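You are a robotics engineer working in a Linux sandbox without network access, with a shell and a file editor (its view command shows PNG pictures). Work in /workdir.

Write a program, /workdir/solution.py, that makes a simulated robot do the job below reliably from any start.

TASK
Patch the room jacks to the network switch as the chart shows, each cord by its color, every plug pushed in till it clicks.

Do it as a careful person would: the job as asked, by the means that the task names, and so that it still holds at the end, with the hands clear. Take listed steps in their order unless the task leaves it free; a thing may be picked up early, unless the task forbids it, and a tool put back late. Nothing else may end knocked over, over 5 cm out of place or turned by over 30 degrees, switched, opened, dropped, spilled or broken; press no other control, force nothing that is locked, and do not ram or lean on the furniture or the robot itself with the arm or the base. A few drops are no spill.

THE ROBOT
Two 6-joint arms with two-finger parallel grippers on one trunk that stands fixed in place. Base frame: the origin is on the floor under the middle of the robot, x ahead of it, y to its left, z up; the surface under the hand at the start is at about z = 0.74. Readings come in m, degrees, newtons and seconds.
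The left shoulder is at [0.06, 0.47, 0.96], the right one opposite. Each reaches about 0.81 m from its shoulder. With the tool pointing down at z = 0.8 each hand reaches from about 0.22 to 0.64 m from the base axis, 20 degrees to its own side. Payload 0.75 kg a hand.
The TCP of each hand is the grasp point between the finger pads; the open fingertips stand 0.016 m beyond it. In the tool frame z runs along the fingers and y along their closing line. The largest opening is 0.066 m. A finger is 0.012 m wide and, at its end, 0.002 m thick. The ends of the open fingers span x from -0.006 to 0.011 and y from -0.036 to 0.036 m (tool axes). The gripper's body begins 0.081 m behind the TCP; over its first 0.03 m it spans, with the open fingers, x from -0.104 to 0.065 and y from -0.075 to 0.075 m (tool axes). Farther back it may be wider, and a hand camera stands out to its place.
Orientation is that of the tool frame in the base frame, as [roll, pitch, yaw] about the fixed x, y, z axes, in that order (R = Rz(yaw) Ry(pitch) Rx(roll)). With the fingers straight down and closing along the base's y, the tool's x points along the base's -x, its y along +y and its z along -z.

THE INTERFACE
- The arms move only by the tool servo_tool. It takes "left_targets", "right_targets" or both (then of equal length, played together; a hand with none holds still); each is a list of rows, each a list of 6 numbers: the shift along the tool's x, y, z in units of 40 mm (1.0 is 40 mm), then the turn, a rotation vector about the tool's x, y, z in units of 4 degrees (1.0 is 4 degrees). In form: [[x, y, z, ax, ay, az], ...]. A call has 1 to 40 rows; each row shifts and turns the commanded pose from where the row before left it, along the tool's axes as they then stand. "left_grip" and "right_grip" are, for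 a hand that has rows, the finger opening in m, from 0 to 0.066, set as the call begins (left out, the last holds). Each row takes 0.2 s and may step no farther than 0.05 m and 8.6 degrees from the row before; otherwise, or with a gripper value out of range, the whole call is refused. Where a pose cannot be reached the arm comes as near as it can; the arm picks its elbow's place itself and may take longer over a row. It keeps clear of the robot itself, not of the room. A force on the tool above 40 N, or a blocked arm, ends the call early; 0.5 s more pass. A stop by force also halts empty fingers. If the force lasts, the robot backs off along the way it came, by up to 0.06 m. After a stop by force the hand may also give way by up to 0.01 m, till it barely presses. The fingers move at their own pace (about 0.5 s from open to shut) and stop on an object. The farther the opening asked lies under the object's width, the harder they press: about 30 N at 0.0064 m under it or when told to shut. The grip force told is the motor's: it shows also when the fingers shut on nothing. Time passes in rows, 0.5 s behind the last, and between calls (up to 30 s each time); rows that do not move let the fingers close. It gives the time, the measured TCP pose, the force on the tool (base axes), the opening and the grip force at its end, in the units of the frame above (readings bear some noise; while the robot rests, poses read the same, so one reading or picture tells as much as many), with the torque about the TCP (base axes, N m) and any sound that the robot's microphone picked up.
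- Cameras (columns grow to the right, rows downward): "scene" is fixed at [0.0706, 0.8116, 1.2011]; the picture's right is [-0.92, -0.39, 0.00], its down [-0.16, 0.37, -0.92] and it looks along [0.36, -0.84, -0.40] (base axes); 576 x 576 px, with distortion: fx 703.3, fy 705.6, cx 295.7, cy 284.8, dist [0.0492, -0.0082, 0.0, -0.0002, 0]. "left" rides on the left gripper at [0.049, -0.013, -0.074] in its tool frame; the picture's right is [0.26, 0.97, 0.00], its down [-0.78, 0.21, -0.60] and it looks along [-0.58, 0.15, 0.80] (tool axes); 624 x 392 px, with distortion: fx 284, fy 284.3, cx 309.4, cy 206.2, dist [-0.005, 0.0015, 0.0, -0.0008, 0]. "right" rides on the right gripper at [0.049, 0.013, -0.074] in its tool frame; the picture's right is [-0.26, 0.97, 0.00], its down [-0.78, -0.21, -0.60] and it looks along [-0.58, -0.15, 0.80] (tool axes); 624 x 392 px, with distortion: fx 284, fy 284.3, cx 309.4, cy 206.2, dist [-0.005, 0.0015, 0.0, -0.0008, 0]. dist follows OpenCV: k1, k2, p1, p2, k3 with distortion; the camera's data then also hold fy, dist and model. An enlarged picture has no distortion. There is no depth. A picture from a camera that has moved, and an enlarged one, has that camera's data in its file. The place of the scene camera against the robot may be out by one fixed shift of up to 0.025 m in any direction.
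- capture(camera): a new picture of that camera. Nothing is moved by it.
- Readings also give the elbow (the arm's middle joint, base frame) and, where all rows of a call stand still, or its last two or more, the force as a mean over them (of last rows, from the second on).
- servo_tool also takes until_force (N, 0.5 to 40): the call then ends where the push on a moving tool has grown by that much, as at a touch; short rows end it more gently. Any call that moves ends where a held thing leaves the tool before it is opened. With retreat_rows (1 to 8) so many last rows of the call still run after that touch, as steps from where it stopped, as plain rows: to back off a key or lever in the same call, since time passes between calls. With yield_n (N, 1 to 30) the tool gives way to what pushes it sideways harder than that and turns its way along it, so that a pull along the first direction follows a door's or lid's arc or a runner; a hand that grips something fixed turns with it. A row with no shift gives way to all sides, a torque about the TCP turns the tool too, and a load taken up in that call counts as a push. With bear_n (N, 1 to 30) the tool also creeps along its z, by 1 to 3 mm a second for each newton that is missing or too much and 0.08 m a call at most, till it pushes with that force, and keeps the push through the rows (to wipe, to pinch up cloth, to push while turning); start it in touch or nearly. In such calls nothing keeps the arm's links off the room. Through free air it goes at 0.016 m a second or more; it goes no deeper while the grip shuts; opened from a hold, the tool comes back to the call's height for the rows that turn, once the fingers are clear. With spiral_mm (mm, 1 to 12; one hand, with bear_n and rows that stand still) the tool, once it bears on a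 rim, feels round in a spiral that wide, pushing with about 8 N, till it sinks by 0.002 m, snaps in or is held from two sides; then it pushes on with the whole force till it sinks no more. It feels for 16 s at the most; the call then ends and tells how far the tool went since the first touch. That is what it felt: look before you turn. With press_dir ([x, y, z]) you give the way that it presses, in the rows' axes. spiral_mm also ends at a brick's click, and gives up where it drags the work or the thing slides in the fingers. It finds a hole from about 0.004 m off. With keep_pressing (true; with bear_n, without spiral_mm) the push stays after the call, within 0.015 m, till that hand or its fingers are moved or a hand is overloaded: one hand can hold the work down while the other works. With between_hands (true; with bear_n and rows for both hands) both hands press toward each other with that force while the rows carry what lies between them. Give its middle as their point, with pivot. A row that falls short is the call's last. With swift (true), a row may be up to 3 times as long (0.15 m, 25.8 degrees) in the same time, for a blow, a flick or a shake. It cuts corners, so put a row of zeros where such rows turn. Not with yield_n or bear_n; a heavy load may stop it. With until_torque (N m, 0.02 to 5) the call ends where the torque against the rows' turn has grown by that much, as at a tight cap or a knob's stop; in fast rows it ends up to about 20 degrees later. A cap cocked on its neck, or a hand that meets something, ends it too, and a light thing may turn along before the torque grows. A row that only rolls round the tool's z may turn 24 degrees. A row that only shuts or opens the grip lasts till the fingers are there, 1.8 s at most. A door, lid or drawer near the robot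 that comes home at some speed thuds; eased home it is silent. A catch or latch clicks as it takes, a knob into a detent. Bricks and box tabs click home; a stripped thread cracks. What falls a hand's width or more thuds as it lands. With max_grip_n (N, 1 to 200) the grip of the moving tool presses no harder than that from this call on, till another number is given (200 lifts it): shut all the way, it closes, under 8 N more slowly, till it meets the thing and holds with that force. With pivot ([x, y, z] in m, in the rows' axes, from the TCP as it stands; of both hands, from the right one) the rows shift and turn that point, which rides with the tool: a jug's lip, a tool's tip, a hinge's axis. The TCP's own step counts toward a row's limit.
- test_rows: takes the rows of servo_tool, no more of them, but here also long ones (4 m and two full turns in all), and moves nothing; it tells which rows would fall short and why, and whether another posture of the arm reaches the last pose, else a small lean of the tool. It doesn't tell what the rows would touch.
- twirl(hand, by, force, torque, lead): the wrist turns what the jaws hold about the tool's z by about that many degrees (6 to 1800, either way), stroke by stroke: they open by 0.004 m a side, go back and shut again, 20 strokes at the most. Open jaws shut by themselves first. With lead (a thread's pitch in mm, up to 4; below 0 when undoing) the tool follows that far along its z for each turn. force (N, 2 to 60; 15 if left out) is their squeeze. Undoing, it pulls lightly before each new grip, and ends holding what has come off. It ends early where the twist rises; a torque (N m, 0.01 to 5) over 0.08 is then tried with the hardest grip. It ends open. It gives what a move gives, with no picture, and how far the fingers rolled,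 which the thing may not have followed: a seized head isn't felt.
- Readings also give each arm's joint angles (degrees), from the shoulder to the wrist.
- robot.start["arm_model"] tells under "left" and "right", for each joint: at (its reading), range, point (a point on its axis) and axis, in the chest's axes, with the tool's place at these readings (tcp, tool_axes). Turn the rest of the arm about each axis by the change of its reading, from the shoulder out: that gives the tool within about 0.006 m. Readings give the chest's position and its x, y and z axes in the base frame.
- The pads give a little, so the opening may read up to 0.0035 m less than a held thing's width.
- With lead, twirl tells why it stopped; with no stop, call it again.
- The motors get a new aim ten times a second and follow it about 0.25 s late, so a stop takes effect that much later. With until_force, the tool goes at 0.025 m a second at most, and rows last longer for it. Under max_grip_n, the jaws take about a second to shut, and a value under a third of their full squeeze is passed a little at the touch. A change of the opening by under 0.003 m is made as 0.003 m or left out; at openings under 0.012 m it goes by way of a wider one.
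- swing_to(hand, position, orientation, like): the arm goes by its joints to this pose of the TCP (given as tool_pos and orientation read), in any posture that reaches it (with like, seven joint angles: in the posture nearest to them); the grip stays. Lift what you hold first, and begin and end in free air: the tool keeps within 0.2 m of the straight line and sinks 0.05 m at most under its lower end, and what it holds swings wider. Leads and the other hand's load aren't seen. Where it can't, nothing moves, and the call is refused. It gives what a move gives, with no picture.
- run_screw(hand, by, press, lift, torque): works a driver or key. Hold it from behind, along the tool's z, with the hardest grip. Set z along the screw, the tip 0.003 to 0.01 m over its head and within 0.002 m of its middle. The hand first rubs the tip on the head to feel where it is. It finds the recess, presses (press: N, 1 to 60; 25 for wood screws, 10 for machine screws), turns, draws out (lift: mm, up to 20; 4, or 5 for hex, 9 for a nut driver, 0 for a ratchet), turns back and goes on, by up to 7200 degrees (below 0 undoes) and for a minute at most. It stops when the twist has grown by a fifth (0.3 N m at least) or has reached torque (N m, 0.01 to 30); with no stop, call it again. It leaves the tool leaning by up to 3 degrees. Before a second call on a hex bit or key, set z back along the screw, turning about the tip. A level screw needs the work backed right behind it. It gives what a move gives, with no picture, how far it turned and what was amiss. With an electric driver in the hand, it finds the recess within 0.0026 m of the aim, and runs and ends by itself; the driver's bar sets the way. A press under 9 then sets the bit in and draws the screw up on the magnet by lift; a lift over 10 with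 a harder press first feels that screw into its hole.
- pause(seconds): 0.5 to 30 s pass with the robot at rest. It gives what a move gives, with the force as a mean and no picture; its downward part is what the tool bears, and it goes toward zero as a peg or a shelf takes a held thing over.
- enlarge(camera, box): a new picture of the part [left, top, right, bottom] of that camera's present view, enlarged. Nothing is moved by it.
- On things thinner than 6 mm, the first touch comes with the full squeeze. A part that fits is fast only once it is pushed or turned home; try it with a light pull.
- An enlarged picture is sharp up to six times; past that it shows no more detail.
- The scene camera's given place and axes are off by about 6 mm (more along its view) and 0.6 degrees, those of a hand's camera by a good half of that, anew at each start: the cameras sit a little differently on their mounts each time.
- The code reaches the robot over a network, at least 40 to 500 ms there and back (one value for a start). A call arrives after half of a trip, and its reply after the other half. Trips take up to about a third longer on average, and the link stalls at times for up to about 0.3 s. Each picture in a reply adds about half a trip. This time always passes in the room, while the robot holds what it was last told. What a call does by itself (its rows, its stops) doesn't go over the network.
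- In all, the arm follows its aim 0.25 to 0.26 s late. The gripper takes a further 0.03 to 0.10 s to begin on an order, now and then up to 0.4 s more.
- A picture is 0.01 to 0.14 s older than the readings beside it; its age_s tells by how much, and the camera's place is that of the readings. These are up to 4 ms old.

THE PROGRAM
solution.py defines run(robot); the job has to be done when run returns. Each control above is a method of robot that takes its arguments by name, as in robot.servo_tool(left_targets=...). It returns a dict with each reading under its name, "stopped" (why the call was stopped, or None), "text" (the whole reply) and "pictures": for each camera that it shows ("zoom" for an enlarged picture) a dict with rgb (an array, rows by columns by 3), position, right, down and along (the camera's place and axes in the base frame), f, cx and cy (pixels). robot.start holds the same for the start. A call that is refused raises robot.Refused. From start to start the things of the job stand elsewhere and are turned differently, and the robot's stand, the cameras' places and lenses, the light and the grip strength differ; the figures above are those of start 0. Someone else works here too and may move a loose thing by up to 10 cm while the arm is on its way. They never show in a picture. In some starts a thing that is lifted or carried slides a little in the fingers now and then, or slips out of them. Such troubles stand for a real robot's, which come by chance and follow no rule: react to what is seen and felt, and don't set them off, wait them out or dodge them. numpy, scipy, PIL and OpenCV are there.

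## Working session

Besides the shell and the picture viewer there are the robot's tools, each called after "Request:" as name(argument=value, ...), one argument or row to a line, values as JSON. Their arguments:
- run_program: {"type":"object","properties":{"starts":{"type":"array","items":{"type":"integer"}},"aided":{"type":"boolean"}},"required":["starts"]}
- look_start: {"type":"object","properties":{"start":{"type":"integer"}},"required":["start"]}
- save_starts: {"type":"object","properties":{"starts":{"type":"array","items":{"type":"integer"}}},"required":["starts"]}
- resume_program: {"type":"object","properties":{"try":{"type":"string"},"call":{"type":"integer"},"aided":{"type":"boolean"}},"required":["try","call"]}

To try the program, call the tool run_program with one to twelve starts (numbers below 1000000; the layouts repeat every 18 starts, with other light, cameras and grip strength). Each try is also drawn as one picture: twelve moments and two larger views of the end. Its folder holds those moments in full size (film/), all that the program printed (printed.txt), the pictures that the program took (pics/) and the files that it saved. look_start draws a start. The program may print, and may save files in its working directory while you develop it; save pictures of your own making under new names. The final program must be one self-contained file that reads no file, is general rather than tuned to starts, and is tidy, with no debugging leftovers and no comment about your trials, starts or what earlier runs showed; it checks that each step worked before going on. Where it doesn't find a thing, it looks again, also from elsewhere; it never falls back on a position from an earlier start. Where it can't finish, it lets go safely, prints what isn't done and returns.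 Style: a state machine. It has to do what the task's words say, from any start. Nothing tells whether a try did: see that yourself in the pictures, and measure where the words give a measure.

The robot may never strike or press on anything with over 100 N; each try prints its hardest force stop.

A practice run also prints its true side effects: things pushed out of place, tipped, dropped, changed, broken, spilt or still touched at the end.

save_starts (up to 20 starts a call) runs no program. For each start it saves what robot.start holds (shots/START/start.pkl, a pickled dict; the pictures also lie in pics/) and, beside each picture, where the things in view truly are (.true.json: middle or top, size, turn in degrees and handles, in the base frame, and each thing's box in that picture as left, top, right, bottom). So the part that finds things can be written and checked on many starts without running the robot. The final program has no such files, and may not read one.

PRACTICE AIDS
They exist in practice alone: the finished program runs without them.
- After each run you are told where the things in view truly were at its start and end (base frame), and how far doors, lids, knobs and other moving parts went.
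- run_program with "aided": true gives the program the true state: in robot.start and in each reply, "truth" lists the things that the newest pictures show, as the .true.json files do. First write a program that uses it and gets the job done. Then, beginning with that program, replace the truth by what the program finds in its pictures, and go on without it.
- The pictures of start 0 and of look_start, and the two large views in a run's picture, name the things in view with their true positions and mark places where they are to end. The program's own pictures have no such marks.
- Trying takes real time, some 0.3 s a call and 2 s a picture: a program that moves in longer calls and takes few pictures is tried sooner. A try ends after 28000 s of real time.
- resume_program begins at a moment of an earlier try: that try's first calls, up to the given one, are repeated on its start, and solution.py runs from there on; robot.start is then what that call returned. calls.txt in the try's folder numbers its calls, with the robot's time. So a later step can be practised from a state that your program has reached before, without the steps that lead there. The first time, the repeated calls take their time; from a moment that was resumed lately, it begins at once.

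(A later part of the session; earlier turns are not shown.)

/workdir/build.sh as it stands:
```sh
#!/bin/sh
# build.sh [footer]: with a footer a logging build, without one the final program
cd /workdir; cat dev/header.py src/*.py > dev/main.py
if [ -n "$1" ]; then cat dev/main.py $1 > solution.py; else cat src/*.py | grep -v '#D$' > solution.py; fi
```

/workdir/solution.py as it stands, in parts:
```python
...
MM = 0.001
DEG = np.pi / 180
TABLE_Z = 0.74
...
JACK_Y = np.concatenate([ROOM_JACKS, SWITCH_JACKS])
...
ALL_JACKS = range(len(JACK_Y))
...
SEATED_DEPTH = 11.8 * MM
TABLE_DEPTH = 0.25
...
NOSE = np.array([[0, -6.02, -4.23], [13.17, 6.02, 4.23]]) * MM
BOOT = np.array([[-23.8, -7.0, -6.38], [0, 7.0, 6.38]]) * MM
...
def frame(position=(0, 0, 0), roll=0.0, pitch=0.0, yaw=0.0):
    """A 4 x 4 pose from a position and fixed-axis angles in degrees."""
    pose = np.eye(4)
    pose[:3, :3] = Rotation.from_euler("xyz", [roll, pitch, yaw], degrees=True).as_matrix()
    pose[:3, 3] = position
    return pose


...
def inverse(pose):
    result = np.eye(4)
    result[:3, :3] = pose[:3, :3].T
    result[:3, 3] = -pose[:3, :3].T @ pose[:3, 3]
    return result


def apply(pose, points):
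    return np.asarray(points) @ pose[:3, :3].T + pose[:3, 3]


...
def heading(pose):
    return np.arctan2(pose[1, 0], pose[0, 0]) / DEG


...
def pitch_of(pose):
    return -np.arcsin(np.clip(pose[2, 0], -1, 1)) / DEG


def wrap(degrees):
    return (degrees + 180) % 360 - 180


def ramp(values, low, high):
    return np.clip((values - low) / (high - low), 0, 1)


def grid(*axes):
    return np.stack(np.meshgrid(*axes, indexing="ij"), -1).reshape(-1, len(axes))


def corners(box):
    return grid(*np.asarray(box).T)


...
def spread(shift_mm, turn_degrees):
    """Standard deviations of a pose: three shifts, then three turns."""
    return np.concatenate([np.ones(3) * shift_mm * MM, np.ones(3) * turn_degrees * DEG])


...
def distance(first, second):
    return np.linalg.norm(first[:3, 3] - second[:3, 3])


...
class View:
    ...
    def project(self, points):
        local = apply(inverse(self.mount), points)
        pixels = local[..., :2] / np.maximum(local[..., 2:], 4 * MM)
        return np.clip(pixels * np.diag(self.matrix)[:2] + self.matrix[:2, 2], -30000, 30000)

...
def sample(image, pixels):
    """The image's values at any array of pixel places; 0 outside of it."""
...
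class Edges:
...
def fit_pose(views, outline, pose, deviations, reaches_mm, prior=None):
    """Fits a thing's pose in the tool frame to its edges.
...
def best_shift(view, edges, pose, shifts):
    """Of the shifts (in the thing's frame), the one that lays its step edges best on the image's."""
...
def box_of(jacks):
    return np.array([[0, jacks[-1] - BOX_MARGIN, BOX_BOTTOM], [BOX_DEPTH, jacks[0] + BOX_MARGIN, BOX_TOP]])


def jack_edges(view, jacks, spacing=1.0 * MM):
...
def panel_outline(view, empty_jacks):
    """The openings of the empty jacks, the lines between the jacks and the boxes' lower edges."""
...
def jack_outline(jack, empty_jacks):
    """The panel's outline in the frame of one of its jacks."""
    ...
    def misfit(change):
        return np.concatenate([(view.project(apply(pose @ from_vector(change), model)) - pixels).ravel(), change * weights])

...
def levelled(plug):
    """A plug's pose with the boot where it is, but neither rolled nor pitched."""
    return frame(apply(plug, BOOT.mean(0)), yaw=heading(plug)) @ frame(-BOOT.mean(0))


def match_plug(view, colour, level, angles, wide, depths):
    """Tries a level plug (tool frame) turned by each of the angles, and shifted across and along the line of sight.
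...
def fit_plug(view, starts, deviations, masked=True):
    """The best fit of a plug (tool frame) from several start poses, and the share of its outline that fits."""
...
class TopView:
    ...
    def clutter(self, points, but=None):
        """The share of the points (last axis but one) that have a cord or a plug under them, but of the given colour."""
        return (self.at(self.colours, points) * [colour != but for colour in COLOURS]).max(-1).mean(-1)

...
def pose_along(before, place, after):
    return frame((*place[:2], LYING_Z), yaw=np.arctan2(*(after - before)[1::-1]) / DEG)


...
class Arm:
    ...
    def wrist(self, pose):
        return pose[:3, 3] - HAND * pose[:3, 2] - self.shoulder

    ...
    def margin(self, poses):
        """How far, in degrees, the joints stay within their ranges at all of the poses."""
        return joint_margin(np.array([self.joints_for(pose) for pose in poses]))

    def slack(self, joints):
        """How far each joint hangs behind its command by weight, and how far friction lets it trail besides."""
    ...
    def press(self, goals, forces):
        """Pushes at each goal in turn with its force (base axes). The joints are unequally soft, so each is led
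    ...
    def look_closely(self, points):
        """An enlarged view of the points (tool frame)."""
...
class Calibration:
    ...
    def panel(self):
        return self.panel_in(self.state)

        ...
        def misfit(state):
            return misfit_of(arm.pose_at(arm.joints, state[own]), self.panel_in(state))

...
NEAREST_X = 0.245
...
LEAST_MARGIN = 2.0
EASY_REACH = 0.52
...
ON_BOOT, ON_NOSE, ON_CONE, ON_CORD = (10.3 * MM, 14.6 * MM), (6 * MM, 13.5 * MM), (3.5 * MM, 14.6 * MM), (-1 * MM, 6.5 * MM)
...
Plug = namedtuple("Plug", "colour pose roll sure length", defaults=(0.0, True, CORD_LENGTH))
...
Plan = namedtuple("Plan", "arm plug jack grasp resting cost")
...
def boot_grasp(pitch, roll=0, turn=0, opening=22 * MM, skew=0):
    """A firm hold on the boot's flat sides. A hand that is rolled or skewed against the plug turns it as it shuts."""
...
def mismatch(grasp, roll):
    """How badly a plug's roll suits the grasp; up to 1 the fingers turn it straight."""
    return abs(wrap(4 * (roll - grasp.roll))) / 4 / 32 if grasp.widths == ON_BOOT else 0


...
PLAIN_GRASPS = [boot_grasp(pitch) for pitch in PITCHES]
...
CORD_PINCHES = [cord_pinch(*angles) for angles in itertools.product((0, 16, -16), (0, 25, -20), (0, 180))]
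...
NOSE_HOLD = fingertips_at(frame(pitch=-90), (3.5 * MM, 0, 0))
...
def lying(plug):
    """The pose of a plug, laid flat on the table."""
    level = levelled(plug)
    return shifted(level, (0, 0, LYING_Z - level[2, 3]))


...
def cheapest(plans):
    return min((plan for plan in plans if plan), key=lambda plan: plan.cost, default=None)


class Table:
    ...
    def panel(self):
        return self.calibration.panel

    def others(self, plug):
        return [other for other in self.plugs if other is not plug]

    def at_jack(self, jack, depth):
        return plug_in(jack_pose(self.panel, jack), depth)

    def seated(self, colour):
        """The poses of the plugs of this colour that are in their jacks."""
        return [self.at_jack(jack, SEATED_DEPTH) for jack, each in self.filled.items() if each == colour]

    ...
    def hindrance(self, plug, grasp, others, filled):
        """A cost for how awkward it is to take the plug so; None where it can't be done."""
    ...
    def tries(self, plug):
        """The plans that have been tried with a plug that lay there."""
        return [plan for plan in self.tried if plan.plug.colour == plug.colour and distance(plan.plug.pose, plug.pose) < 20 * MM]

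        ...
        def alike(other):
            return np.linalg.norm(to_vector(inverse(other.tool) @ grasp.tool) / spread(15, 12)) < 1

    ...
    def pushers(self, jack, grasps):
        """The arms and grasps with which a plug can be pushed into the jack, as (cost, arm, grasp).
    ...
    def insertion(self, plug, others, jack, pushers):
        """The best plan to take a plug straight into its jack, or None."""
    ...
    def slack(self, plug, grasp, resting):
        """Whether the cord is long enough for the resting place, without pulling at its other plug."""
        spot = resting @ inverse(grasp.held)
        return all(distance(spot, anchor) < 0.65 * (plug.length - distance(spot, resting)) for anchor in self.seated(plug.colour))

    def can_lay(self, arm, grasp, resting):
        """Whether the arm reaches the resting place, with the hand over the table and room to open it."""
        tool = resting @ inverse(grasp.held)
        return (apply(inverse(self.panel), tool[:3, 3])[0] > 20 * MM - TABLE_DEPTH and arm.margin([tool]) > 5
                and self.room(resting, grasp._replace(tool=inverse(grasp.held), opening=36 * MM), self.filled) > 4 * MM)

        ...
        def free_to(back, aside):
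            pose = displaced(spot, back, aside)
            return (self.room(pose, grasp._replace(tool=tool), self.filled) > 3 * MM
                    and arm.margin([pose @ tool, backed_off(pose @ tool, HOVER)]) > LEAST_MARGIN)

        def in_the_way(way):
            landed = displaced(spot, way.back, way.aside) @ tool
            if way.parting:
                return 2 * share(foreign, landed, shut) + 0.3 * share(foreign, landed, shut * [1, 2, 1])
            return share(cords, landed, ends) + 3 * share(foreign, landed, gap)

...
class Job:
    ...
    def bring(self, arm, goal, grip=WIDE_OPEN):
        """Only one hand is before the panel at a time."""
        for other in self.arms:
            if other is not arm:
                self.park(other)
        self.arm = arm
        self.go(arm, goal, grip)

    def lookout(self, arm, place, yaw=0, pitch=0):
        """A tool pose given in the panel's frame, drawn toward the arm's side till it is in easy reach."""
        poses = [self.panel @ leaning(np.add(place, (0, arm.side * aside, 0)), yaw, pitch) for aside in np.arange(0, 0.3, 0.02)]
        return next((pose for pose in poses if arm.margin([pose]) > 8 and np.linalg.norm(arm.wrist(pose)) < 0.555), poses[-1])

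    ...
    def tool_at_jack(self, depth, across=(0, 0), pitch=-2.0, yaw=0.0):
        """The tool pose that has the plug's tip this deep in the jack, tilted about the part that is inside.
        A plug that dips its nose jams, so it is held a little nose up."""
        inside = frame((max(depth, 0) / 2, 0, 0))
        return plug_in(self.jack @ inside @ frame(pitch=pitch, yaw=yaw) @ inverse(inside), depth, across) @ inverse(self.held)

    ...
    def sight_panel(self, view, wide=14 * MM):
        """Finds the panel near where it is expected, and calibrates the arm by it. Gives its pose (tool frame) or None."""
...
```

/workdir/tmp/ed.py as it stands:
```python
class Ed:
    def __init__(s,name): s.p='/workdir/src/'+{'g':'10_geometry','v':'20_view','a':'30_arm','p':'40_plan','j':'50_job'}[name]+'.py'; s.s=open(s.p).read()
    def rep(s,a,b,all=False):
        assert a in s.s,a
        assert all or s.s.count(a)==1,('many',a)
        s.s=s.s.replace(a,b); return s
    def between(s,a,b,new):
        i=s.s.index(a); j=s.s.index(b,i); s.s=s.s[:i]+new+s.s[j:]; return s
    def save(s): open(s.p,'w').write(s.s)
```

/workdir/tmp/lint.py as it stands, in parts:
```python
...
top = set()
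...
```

```bash
cd /workdir && awk 'length > 136 {print NR": "length": "$0}' tmp/final.py; awk 'length > 120' tmp/final.py | wc -l; grep -n "sight_panel(" src/*.py | wc -l; cat dev/header.py | head -30
```

```text
727: 144:         for _, start in match_plug(view, colour, inverse(tool) @ levelled(tool @ plain.pose), angles, 10 * MM, np.arange(-45, 16, 15) * MM)[:5]:
736: 137:     changes = sorted(itertools.product((0, -2, 2), (0, -2, 2), (0, -7, 7, -15, 15)), key=lambda c: abs(c[0]) + abs(c[1]) + abs(c[2]) / 4)
851: 150:             scores = scores[before] + np.select([bare, passed, hidden], [0.5 + 0.5 * ridge, -0.3, 0.6], -0.4) - np.minimum(0.8 * (turns / 24) ** 2, 4)
1272: 137: # What the closed fingers may read with the boot, the nose, the cone or the cord between them; a raised cord is wedged in above the tips.
1342: 139:                     + [boot_grasp(pitch, roll, 0, 20 * MM) for pitch in PITCHES for roll in (0, 8, -8, 16, -16, 22, -22, 28, -28, 36, -36)]
1508: 138:         return sum((2 + 4 * alike(plan.grasp)) * (plan.arm is arm) + 4 * (plan.grasp.widths == grasp.widths) for plan in self.tries(plug))
1560: 143:         footprint = np.vstack([grid(np.arange(-42, 19, 4), np.arange(-9, 10, 3), [0]), grid([-16, -12, -8, -4], [-15, -12, 12, 15], [0])]) * MM
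1608: 145:             able = ((extra, arm, grasp) for extra, arm, grasp in holds if self.slack(plug, grasp, resting) and self.can_lay(arm, grasp, resting))
1625: 148:             grasps += [pinch._replace(tool=spot @ pinch.tool, held=pinch.held @ inverse(pose) @ lying(plug.pose), cost=pinch.cost + cost, spot=spot)
1654: 150:         for x, y, yaw, rise in grid(np.arange(NEAREST_X + 0.02, self.panel[0, 3] - 0.09, 0.03), np.arange(-0.3, 0.31, 0.05), (65, 90, 110), (25, 40)):
1659: 137:                 cost = (10 * distance(pose @ behind, here @ behind) + 5 * distance(pose @ behind, end @ behind) + max(0, 16 - margin) / 3
1700: 142:             backs = [0] * (not aside) + list(itertools.takewhile(lambda back: free_to(back, aside), np.arange(0 if aside else 6, 43, 6) * MM))
1703: 144:         way = min(ways, key=lambda way: in_the_way(way) + 2.5 * way.back + 0.04 * (way.back > 0) + 4 * abs(way.aside) + 0.1 * (way.parting > 0))
1728: 145:         pairs = min((list(zip(plugs, order)) for order in itertools.permutations(jacks)), key=lambda pairs: sum(misfit(*pair) for pair in pairs))
1887: 146:                        [self.jack[:3, :3] @ (force, side * np.cos(3 * phase), side * np.sin(3 * phase)) for side, phase in zip(sideways, phases)])
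1938: 141:         pose, share, count = fit_pose([view], lambda view, _: panel_outline(view, self.empty_jacks), pose, spread(15, 3), (2, 1.2, 0.6, 0.3))
1957: 138:         seated = [view.project(apply(inverse(tool) @ self.table.at_jack(jack, SEATED_DEPTH), BOOT.mean(0))) for jack in self.table.filled]
2354: 137:             arm = min(self.nearest_first, key=lambda arm: round(distance(self.lookout(arm, place, 0, 22), self.panel @ frame(place)), 2))
2356: 138:             view = arm.look_closely(apply(inverse(arm.pose) @ self.panel, corners(box_of(row) * [0, 1, 0.8] - [[0.03, 0, 0], [0, 0, 0]])))
2395: 145:         if self.held is not None and (plan.grasp.widths == ON_CORD or arm.opening > 1 * MM) and (arm.pose @ self.held)[2, 3] > TABLE_Z + 25 * MM:
115
6
import zlib as _zlib, pickle as _pickle, time as _time, traceback as _tb
import numpy as _np
_np.set_printoptions(precision=2, suppress=True, linewidth=200)
_LOG = []
_STATE = {"n": 0, "file": None, "shots": 0, "t": 0, "most": 1300, "began": _time.time(), "seconds": 4200}
class Budget(BaseException): pass
def extra(r):
    return [l for l in r["text"].split("\n") if not l.startswith(("stops so far", "t:", "left_", "right_", "chest", "left joints", "right joints"))]
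def note(*a):
    if _STATE["file"]: print(f"[{_STATE['n']}]", *a, file=_STATE["file"], flush=True)
def rpy(T):
    return _np.r_[T[:3, 3] * 1000, Rotation.from_matrix(T[:3, :3]).as_euler("xyz", degrees=True)].round(1)
def snap(name, v, items=()):
    if not _STATE["file"]: return
    im = (255 * (v.rgb[..., ::-1] / 255.) ** 0.7).astype(_np.uint8).copy()
    for P, col in items:
        for p in v.project(P): cv2.circle(im, tuple(p.round().astype(int)), 1 if v.focal > 500 else 0, col, -1)
    cv2.imwrite(f"s{_STATE['n']:04d}_{name}.jpg", im[::-1, ::-1], [1, 88])
def plugpts(v, T):
    return apply(T, _np.vstack([e.points[::2] for e in plug_by_contrast(False)(v, T)[:4]]))
def keep(name, obj):
    if _STATE["file"]: _LOG.append((_STATE["n"], "keep", name, _pickle.loads(_pickle.dumps(obj))))
class Recorder:
    def __init__(s, robot):
        s._r = robot; s.start = robot.start; s.Refused = robot.Refused; s.truth = robot.start.get("truth")
        _STATE["file"] = open("log.txt", "w"); s._store("start", {}, robot.start)
    def _store(s, name, k, r):
        q = dict(r); q["pictures"] = {c: {a: b for a, b in p.items() if a != "rgb"} for c, p in (r.get("pictures") or {}).items()}
        _LOG.append((_STATE["n"], name, k, q))
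    def __getattr__(s, name):
```

```bash
cd /workdir && awk 'length > 130 && length <= 136 {print NR": "length": "$0}' tmp/final.py
```

```text
435: 134:     light = ramp(sample(view.bright, rim) / np.maximum(dark, 1), 1.0, 1.35) * rim_clear * (inside_clear.mean(1, keepdims=True) > 0.25)
738: 135:     fit, share = fit_plug(view, starts, spread((3, 3, 0.7), (2, 2, 8)) if roll == 90 else spread((3, 0.7, 3), (2, 8, 2)), masked=False)
768: 131:     pixels = view.project(apply(panel, grid(np.arange(-16 * MM, 0, step), JACK_Y[jack] + np.array([-3, 0, 3]) * MM, [NOSE[1, 2]])))
877: 133:         return [(pose_along(*way[k - 1:k + 2][::-1]), k * self.STRIDE) for k in range(2, len(way) - 1, 2) if bare[k - 1:k + 2].all()]
1343: 133:                     + [boot_grasp(pitch, 0, 0, (22 + abs(skew) / 3) * MM, skew) for pitch in PITCHES for skew in (12, -12, 24, -24)])
1345: 136:                  + [boot_grasp(pitch, roll, turn, 20 * MM) for pitch in (0, 18, 34) for roll in (13, -13, 26, -26) for turn in (0, 180)]
1476: 135:         cost = grasp.cost + (3 + 3 * (abs(wrap(4 * plug.roll)) > 60)) * askew ** 2 + max(0, 6 - room / MM) + 2 * self.top.clutter(tips)
1520: 134:                 tries = sum(plan.jack == jack and plan.arm is arm and np.allclose(plan.grasp.held, grasp.held) for plan in self.tried)
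1528: 133:             tight = self.hindrance(plug, grasp, others, self.filled) if arm.margin([plug.pose @ grasp.tool]) > LEAST_MARGIN else None
1543: 135:         return cheapest(Plan(arm, plug, jack, grasp, None, cost + grasp.cost) for cost, arm, grasp in self.pushers(jack, PLAIN_GRASPS))
1565: 132:             extra = 40 * clutter + (abs(yaw - before) / 50) ** 2 + (60 if loose else 20) * np.maximum(0, trail + 0.06 - TABLE_DEPTH)
1612: 133:                     onward = self.insertion(Plug(plug.colour, resting, 90 * round(plug.roll / 90)), self.others(plug), jack, pushers)
1661: 136:                         + sum(60 * max(0, distance(pose @ behind, anchor @ behind) - 0.18) for anchor in self.seated(plan.plug.colour)))
1725: 134:             side = next((apply(inverse(plug.pose), other.pose[:3, 3])[1] for other in plugs if other is not plug), heading(plug.pose))
2003: 132:         if rating < 0.45 or share < 0.45 or rating + share < 1.1 or distance(pose, expected) > (4 if afresh else 2) * wide + 2 * MM:
2062: 133:         seen, share, count = fit_pose([view], jack_outline(self.plan.jack, self.empty_jacks), seen, deviations, (1.0, 0.6, 0.3, 0.3))
2176: 131:         if not pinching and (distance(plug.pose, planned.pose) > 14 * MM or abs(heading(change)) > 14 or abs(pitch_of(change)) > 10
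2190: 133:         """Closes in on the spot, looking again at each step. Shut fingers push hanging cords aside as they move over it and open."""
```

```bash
cd /workdir && cp -r src old/src_pretidy && cd tmp && cat > tidy1.py <<'EOF'
from ed import Ed
g = Ed('g')
g.s = '''"""Patches the room jacks to the network switch as the chart shows.

The hand cameras find the panel, and the arms' reading errors are learnt from how it looks to them. The chart's words are
matched with the labels over the jacks. Then, plug by plug: survey the table, plan, look closely, grip the boot, check the
hold, find the jack and push till the latch clicks. A plug that lies awkwardly is laid elsewhere first, and one that is
held rolled over is turned upright by the other hand. At the end each plug is checked for how deep it sits.

Lengths are in metres, and angles in degrees but for the joints'. The state machine is the class Job at the end.
"""

''' + g.s.rstrip("\n") + "\n\n\n"
g.save()

v = Ed('v')
v.s = v.s.lstrip("\n").rstrip("\n") + "\n\n\n"
v.rep("for view, points, pixels, normals, _count in matches:", "for view, points, pixels, normals, _ in matches:")
v.rep("""    light = ramp(sample(view.bright, rim) / np.maximum(dark, 1), 1.0, 1.35) * rim_clear * (inside_clear.mean(1, keepdims=True) > 0.25)
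""", """    in_sight = rim_clear & (inside_clear.mean(1, keepdims=True) > 0.25)
    light = ramp(sample(view.bright, rim) / np.maximum(dark, 1), 1.0, 1.35) * in_sight
""")
v.rep("""        for _, start in match_plug(view, colour, inverse(tool) @ levelled(tool @ plain.pose), angles, 10 * MM, np.arange(-45, 16, 15) * MM)[:5]:
""", """        level = inverse(tool) @ levelled(tool @ plain.pose)
        for _, start in match_plug(view, colour, level, angles, 10 * MM, np.arange(-45, 16, 15) * MM)[:5]:
""")
v.rep("""    changes = sorted(itertools.product((0, -2, 2), (0, -2, 2), (0, -7, 7, -15, 15)), key=lambda c: abs(c[0]) + abs(c[1]) + abs(c[2]) / 4)
""", """    changes = sorted(itertools.product((0, -2, 2), (0, -2, 2), (0, -7, 7, -15, 15)),
                     key=lambda change: np.abs(change) @ (1, 1, 0.25))
""")
v.rep("""    fit, share = fit_plug(view, starts, spread((3, 3, 0.7), (2, 2, 8)) if roll == 90 else spread((3, 0.7, 3), (2, 8, 2)), masked=False)
""", """    deviations = spread((3, 3, 0.7), (2, 2, 8)) if roll == 90 else spread((3, 0.7, 3), (2, 8, 2))
    fit, share = fit_plug(view, starts, deviations, masked=False)
""")
v.rep("""    pixels = view.project(apply(panel, grid(np.arange(-16 * MM, 0, step), JACK_Y[jack] + np.array([-3, 0, 3]) * MM, [NOSE[1, 2]])))
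""", """    points = grid(np.arange(-16 * MM, 0, step), JACK_Y[jack] + np.array([-3, 0, 3]) * MM, [NOSE[1, 2]])
    pixels = view.project(apply(panel, points))
""")
v.rep("""            scores = scores[before] + np.select([bare, passed, hidden], [0.5 + 0.5 * ridge, -0.3, 0.6], -0.4) - np.minimum(0.8 * (turns / 24) ** 2, 4)
""", """            gains = np.select([bare, passed, hidden], [0.5 + 0.5 * ridge, -0.3, 0.6], -0.4)
            scores = scores[before] + gains - np.minimum(0.8 * (turns / 24) ** 2, 4)
""")
v.rep("""        return [(pose_along(*way[k - 1:k + 2][::-1]), k * self.STRIDE) for k in range(2, len(way) - 1, 2) if bare[k - 1:k + 2].all()]
""", """        return [(pose_along(*way[k - 1:k + 2][::-1]), k * self.STRIDE)
                for k in range(2, len(way) - 1, 2) if bare[k - 1:k + 2].all()]
""")
v.rep("""            keep = np.concatenate([order[lost[order] == count][:15 if count else 70] for count in range(11)])
            ways = np.concatenate([ways[before[keep]], ends[keep, None]], axis=1)
            angles, scores, lost = angles[keep], scores[keep], lost[keep]
""", """            kept = np.concatenate([order[lost[order] == count][:15 if count else 70] for count in range(11)])
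            ways = np.concatenate([ways[before[kept]], ends[kept, None]], axis=1)
            angles, scores, lost = angles[kept], scores[kept], lost[kept]
""")
v.rep("panel_outline(view, range(len(JACK_Y)))", "panel_outline(view, ALL_JACKS)")
v.save()

a = Ed('a')
a.s = a.s.lstrip("\n").rstrip("\n") + "\n\n\n"
a.save()

p = Ed('p')
p.s = p.s.lstrip("\n").rstrip("\n") + "\n\n\n"
p.rep("""# What the closed fingers may read with the boot, the nose, the cone or the cord between them; a raised cord is wedged in above the tips.
""", """# What the closed fingers may read with the boot, the nose, the cone or the cord between them.
# A raised cord is wedged in above the tips, which may then meet.
""")
p.rep("""                    + [boot_grasp(pitch, roll, 0, 20 * MM) for pitch in PITCHES for roll in (0, 8, -8, 16, -16, 22, -22, 28, -28, 36, -36)]
                    + [boot_grasp(pitch, 0, 0, (22 + abs(skew) / 3) * MM, skew) for pitch in PITCHES for skew in (12, -12, 24, -24)])
""", """                    + [boot_grasp(pitch, roll, 0, 20 * MM)
                       for pitch in PITCHES for roll in (0, 8, -8, 16, -16, 22, -22, 28, -28, 36, -36)]
                    + [boot_grasp(pitch, 0, 0, (22 + abs(skew) / 3) * MM, skew)
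                       for pitch in PITCHES for skew in (12, -12, 24, -24)])
""")
p.rep("""                 + [boot_grasp(pitch, roll, turn, 20 * MM) for pitch in (0, 18, 34) for roll in (13, -13, 26, -26) for turn in (0, 180)]
""", """                 + [boot_grasp(*angles, 20 * MM) for angles in itertools.product((0, 18, 34), (13, -13, 26, -26), (0, 180))]
""")
p.rep("""        cost = grasp.cost + (3 + 3 * (abs(wrap(4 * plug.roll)) > 60)) * askew ** 2 + max(0, 6 - room / MM) + 2 * self.top.clutter(tips)
""", """        tilted = abs(wrap(4 * plug.roll)) > 60
        cost = grasp.cost + (3 + 3 * tilted) * askew ** 2 + max(0, 6 - room / MM) + 2 * self.top.clutter(tips)
""")
p.rep("""        return sum((2 + 4 * alike(plan.grasp)) * (plan.arm is arm) + 4 * (plan.grasp.widths == grasp.widths) for plan in self.tries(plug))
""", """        return sum((2 + 4 * alike(plan.grasp)) * (plan.arm is arm) + 4 * (plan.grasp.widths == grasp.widths)
                   for plan in self.tries(plug))
""")
p.rep("""                tries = sum(plan.jack == jack and plan.arm is arm and np.allclose(plan.grasp.held, grasp.held) for plan in self.tried)
""", """                tries = sum(plan.jack == jack and plan.arm is arm and np.allclose(plan.grasp.held, grasp.held)
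                            for plan in self.tried)
""")
p.rep("""            tight = self.hindrance(plug, grasp, others, self.filled) if arm.margin([plug.pose @ grasp.tool]) > LEAST_MARGIN else None
""", """            in_reach = arm.margin([plug.pose @ grasp.tool]) > LEAST_MARGIN
            tight = self.hindrance(plug, grasp, others, self.filled) if in_reach else None
""")
p.rep("""        return cheapest(Plan(arm, plug, jack, grasp, None, cost + grasp.cost) for cost, arm, grasp in self.pushers(jack, PLAIN_GRASPS))
""", """        return cheapest(Plan(arm, plug, jack, grasp, None, cost + grasp.cost)
                        for cost, arm, grasp in self.pushers(jack, PLAIN_GRASPS))
""")
p.rep("""        footprint = np.vstack([grid(np.arange(-42, 19, 4), np.arange(-9, 10, 3), [0]), grid([-16, -12, -8, -4], [-15, -12, 12, 15], [0])]) * MM
""", """        footprint = np.vstack([grid(np.arange(-42, 19, 4), np.arange(-9, 10, 3), [0]),
                               grid([-16, -12, -8, -4], [-15, -12, 12, 15], [0])]) * MM
""")
p.rep("""            trail = 0.12 * np.cos(yaw * DEG) - local[:, 0]
            extra = 40 * clutter + (abs(yaw - before) / 50) ** 2 + (60 if loose else 20) * np.maximum(0, trail + 0.06 - TABLE_DEPTH)
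""", """            overhang = np.maximum(0, 0.12 * np.cos(yaw * DEG) - local[:, 0] + 0.06 - TABLE_DEPTH)
            extra = 40 * clutter + (abs(yaw - before) / 50) ** 2 + (60 if loose else 20) * overhang
""")
p.rep("""            able = ((extra, arm, grasp) for extra, arm, grasp in holds if self.slack(plug, grasp, resting) and self.can_lay(arm, grasp, resting))
""", """            able = ((extra, arm, grasp) for extra, arm, grasp in holds
                    if self.slack(plug, grasp, resting) and self.can_lay(arm, grasp, resting))
""")
p.rep("""                    onward = self.insertion(Plug(plug.colour, resting, 90 * round(plug.roll / 90)), self.others(plug), jack, pushers)
""", """                    laid = Plug(plug.colour, resting, 90 * round(plug.roll / 90))
                    onward = self.insertion(laid, self.others(plug), jack, pushers)
""")
p.rep("""            grasps += [pinch._replace(tool=spot @ pinch.tool, held=pinch.held @ inverse(pose) @ lying(plug.pose), cost=pinch.cost + cost, spot=spot)
                       for pinch in CORD_PINCHES]
""", """            grasps += [pinch._replace(tool=spot @ pinch.tool, held=pinch.held @ inverse(pose) @ lying(plug.pose),
                                      cost=pinch.cost + cost, spot=spot) for pinch in CORD_PINCHES]
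""")
p.rep("""        for x, y, yaw, rise in grid(np.arange(NEAREST_X + 0.02, self.panel[0, 3] - 0.09, 0.03), np.arange(-0.3, 0.31, 0.05), (65, 90, 110), (25, 40)):
""", """        xs, ys = np.arange(NEAREST_X + 0.02, self.panel[0, 3] - 0.09, 0.03), np.arange(-0.3, 0.31, 0.05)
        for x, y, yaw, rise in grid(xs, ys, (65, 90, 110), (25, 40)):
""")
p.rep("""                cost = (10 * distance(pose @ behind, here @ behind) + 5 * distance(pose @ behind, end @ behind) + max(0, 16 - margin) / 3
                        + 30 * max(0, np.linalg.norm(helper.wrist(pose @ NOSE_HOLD)) - EASY_REACH)
                        + sum(60 * max(0, distance(pose @ behind, anchor @ behind) - 0.18) for anchor in self.seated(plan.plug.colour)))
""", """                cord = pose @ behind
                cost = (10 * distance(cord, here @ behind) + 5 * distance(cord, end @ behind) + max(0, 16 - margin) / 3
                        + 30 * max(0, np.linalg.norm(helper.wrist(pose @ NOSE_HOLD)) - EASY_REACH)
                        + sum(60 * max(0, distance(cord, anchor @ behind) - 0.18) for anchor in self.seated(plan.plug.colour)))
""")
p.rep("""            backs = [0] * (not aside) + list(itertools.takewhile(lambda back: free_to(back, aside), np.arange(0 if aside else 6, 43, 6) * MM))
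""", """            free = itertools.takewhile(lambda back: free_to(back, aside), np.arange(0 if aside else 6, 43, 6) * MM)
            backs = [0] * (not aside) + list(free)
""")
p.rep("""        way = min(ways, key=lambda way: in_the_way(way) + 2.5 * way.back + 0.04 * (way.back > 0) + 4 * abs(way.aside) + 0.1 * (way.parting > 0))
""", """        way = min(ways, key=trouble)
""")
p.rep("""            return share(cords, landed, ends) + 3 * share(foreign, landed, gap)

""", """            return share(cords, landed, ends) + 3 * share(foreign, landed, gap)

        def trouble(way):
            return in_the_way(way) + 2.5 * way.back + 0.04 * (way.back > 0) + 4 * abs(way.aside) + 0.1 * (way.parting > 0)

""")
p.rep("""            side = next((apply(inverse(plug.pose), other.pose[:3, 3])[1] for other in plugs if other is not plug), heading(plug.pose))
""", """            mates = [apply(inverse(plug.pose), other.pose[:3, 3]) for other in plugs if other is not plug]
            side = mates[0][1] if mates else heading(plug.pose)
""")
p.rep("""        pairs = min((list(zip(plugs, order)) for order in itertools.permutations(jacks)), key=lambda pairs: sum(misfit(*pair) for pair in pairs))
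""", """        pairs = min((list(zip(plugs, order)) for order in itertools.permutations(jacks)),
                    key=lambda pairs: sum(misfit(*pair) for pair in pairs))
""")
p.save()

j = Ed('j')
j.s = j.s.lstrip("\n")
j.rep("""        self.arm.press([self.tool_at_jack(depth, pitch=3.5 * (np.sin(phase) - 1), yaw=2 * np.sin(2 * phase)) for phase in phases],
                       [self.jack[:3, :3] @ (force, side * np.cos(3 * phase), side * np.sin(3 * phase)) for side, phase in zip(sideways, phases)])
""", """        goals = [self.tool_at_jack(depth, pitch=3.5 * (np.sin(phase) - 1), yaw=2 * np.sin(2 * phase)) for phase in phases]
        forces = [(force, side * np.cos(3 * phase), side * np.sin(3 * phase)) for side, phase in zip(sideways, phases)]
        self.arm.press(goals, [self.jack[:3, :3] @ each for each in forces])
""")
j.rep("""    def sight_panel(self, view, wide=14 * MM):
""", """    def sight_panel(self, view):
""")
j.rep("""        steps = np.arange(-wide, wide + 0.1 * MM, 0.75 * MM)
        pose = best_shift(view, jack_edges(view, self.empty_jacks, 2 * MM), pose, grid([-8 * MM, 0, 8 * MM], steps, steps))
        pose, share, count = fit_pose([view], lambda view, _: panel_outline(view, self.empty_jacks), pose, spread(15, 3), (2, 1.2, 0.6, 0.3))
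""", """        steps = np.arange(-14, 14.1, 0.75) * MM
        pose = best_shift(view, jack_edges(view, self.empty_jacks, 2 * MM), pose, grid([-8 * MM, 0, 8 * MM], steps, steps))
        pose, share, count = fit_pose([view], lambda view, _: panel_outline(view, self.empty_jacks),
                                      pose, spread(15, 3), (2, 1.2, 0.6, 0.3))
""")
j.rep("""        seated = [view.project(apply(inverse(tool) @ self.table.at_jack(jack, SEATED_DEPTH), BOOT.mean(0))) for jack in self.table.filled]
""", """        seated = [view.project(apply(inverse(tool) @ self.table.at_jack(jack, SEATED_DEPTH), BOOT.mean(0)))
                  for jack in self.table.filled]
""")
j.rep("""        if rating < 0.45 or share < 0.45 or rating + share < 1.1 or distance(pose, expected) > (4 if afresh else 2) * wide + 2 * MM:
""", """        strayed = distance(pose, expected) > (4 if afresh else 2) * wide + 2 * MM
        if rating < 0.45 or share < 0.45 or rating + share < 1.1 or strayed:
""")
j.rep("""        seen, share, count = fit_pose([view], jack_outline(self.plan.jack, self.empty_jacks), seen, deviations, (1.0, 0.6, 0.3, 0.3))
""", """        outline = jack_outline(self.plan.jack, self.empty_jacks)
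        seen, share, count = fit_pose([view], outline, seen, deviations, (1.0, 0.6, 0.3, 0.3))
""")
j.rep("""        if not pinching and (distance(plug.pose, planned.pose) > 14 * MM or abs(heading(change)) > 14 or abs(pitch_of(change)) > 10
                             or mismatch(grasp, plug.roll) > 1.15):
""", """        moved = distance(plug.pose, planned.pose) > 14 * MM or abs(heading(change)) > 14 or abs(pitch_of(change)) > 10
        if not pinching and (moved or mismatch(grasp, plug.roll) > 1.15):
""")
j.rep('''        """Closes in on the spot, looking again at each step. Shut fingers push hanging cords aside as they move over it and open."""
''', '''        """Closes in on the spot, looking again at each step.
        Shut fingers push hanging cords aside as they move over it and open."""
''')
j.rep("""            arm = min(self.nearest_first, key=lambda arm: round(distance(self.lookout(arm, place, 0, 22), self.panel @ frame(place)), 2))
            self.bring(arm, self.lookout(arm, place, 0, 22))
            view = arm.look_closely(apply(inverse(arm.pose) @ self.panel, corners(box_of(row) * [0, 1, 0.8] - [[0.03, 0, 0], [0, 0, 0]])))
""", """            lookouts = {arm: self.lookout(arm, place, 0, 22) for arm in self.nearest_first}
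            arm = min(lookouts, key=lambda arm: round(distance(lookouts[arm], self.panel @ frame(place)), 2))
            self.bring(arm, lookouts[arm])
            front = box_of(row) * [0, 1, 0.8] - [[0.03, 0, 0], [0, 0, 0]]
            view = arm.look_closely(apply(inverse(arm.pose) @ self.panel, corners(front)))
""")
j.rep("""        if self.held is not None and (plan.grasp.widths == ON_CORD or arm.opening > 1 * MM) and (arm.pose @ self.held)[2, 3] > TABLE_Z + 25 * MM:
""", """        holding = self.held is not None and (plan.grasp.widths == ON_CORD or arm.opening > 1 * MM)
        if holding and (arm.pose @ self.held)[2, 3] > TABLE_Z + 25 * MM:
""")
j.save()
EOF
python3 tidy1.py && cd .. && ./build.sh && python3 tmp/lint.py solution.py && grep -nE "note\(|snap\(|keep\(|rpy|show_|self\.force|_tb|#D|open\(|truth" solution.py; diff <(cat old/src_pretidy/*.py | grep -v '#D$') solution.py | grep -c '^[<>]'; python3 -c "
import time; t=time.time(); import solution; print('ok', time.time()-t)"; rm -rf __pycache__; sed -n 1,25p solution.py
```

```text
unused top run
longest line 130 lines 2472 over 140: 0
145
ok 0.4227478504180908
"""Patches the room jacks to the network switch as the chart shows.

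The hand cameras find the panel, and the arms' reading errors are learnt from how it looks to them. The chart's words are
matched with the labels over the jacks. Then, plug by plug: survey the table, plan, look closely, grip the boot, check the
hold, find the jack and push till the latch clicks. A plug that lies awkwardly is laid elsewhere first, and one that is
held rolled over is turned upright by the other hand. At the end each plug is checked for how deep it sits.

Lengths are in metres, and angles in degrees but for the joints'. The state machine is the class Job at the end.
"""

import copy
import itertools
from collections import namedtuple

import cv2
import numpy as np
from scipy.ndimage import gaussian_filter1d
from scipy.spatial.transform import Rotation

MM = 0.001
DEG = np.pi / 180
TABLE_Z = 0.74
COLOURS = ("blue", "red", "green", "yellow")

# Panel frame: origin on the front faces, midway along the row of jacks; x into the jacks, z up.
```

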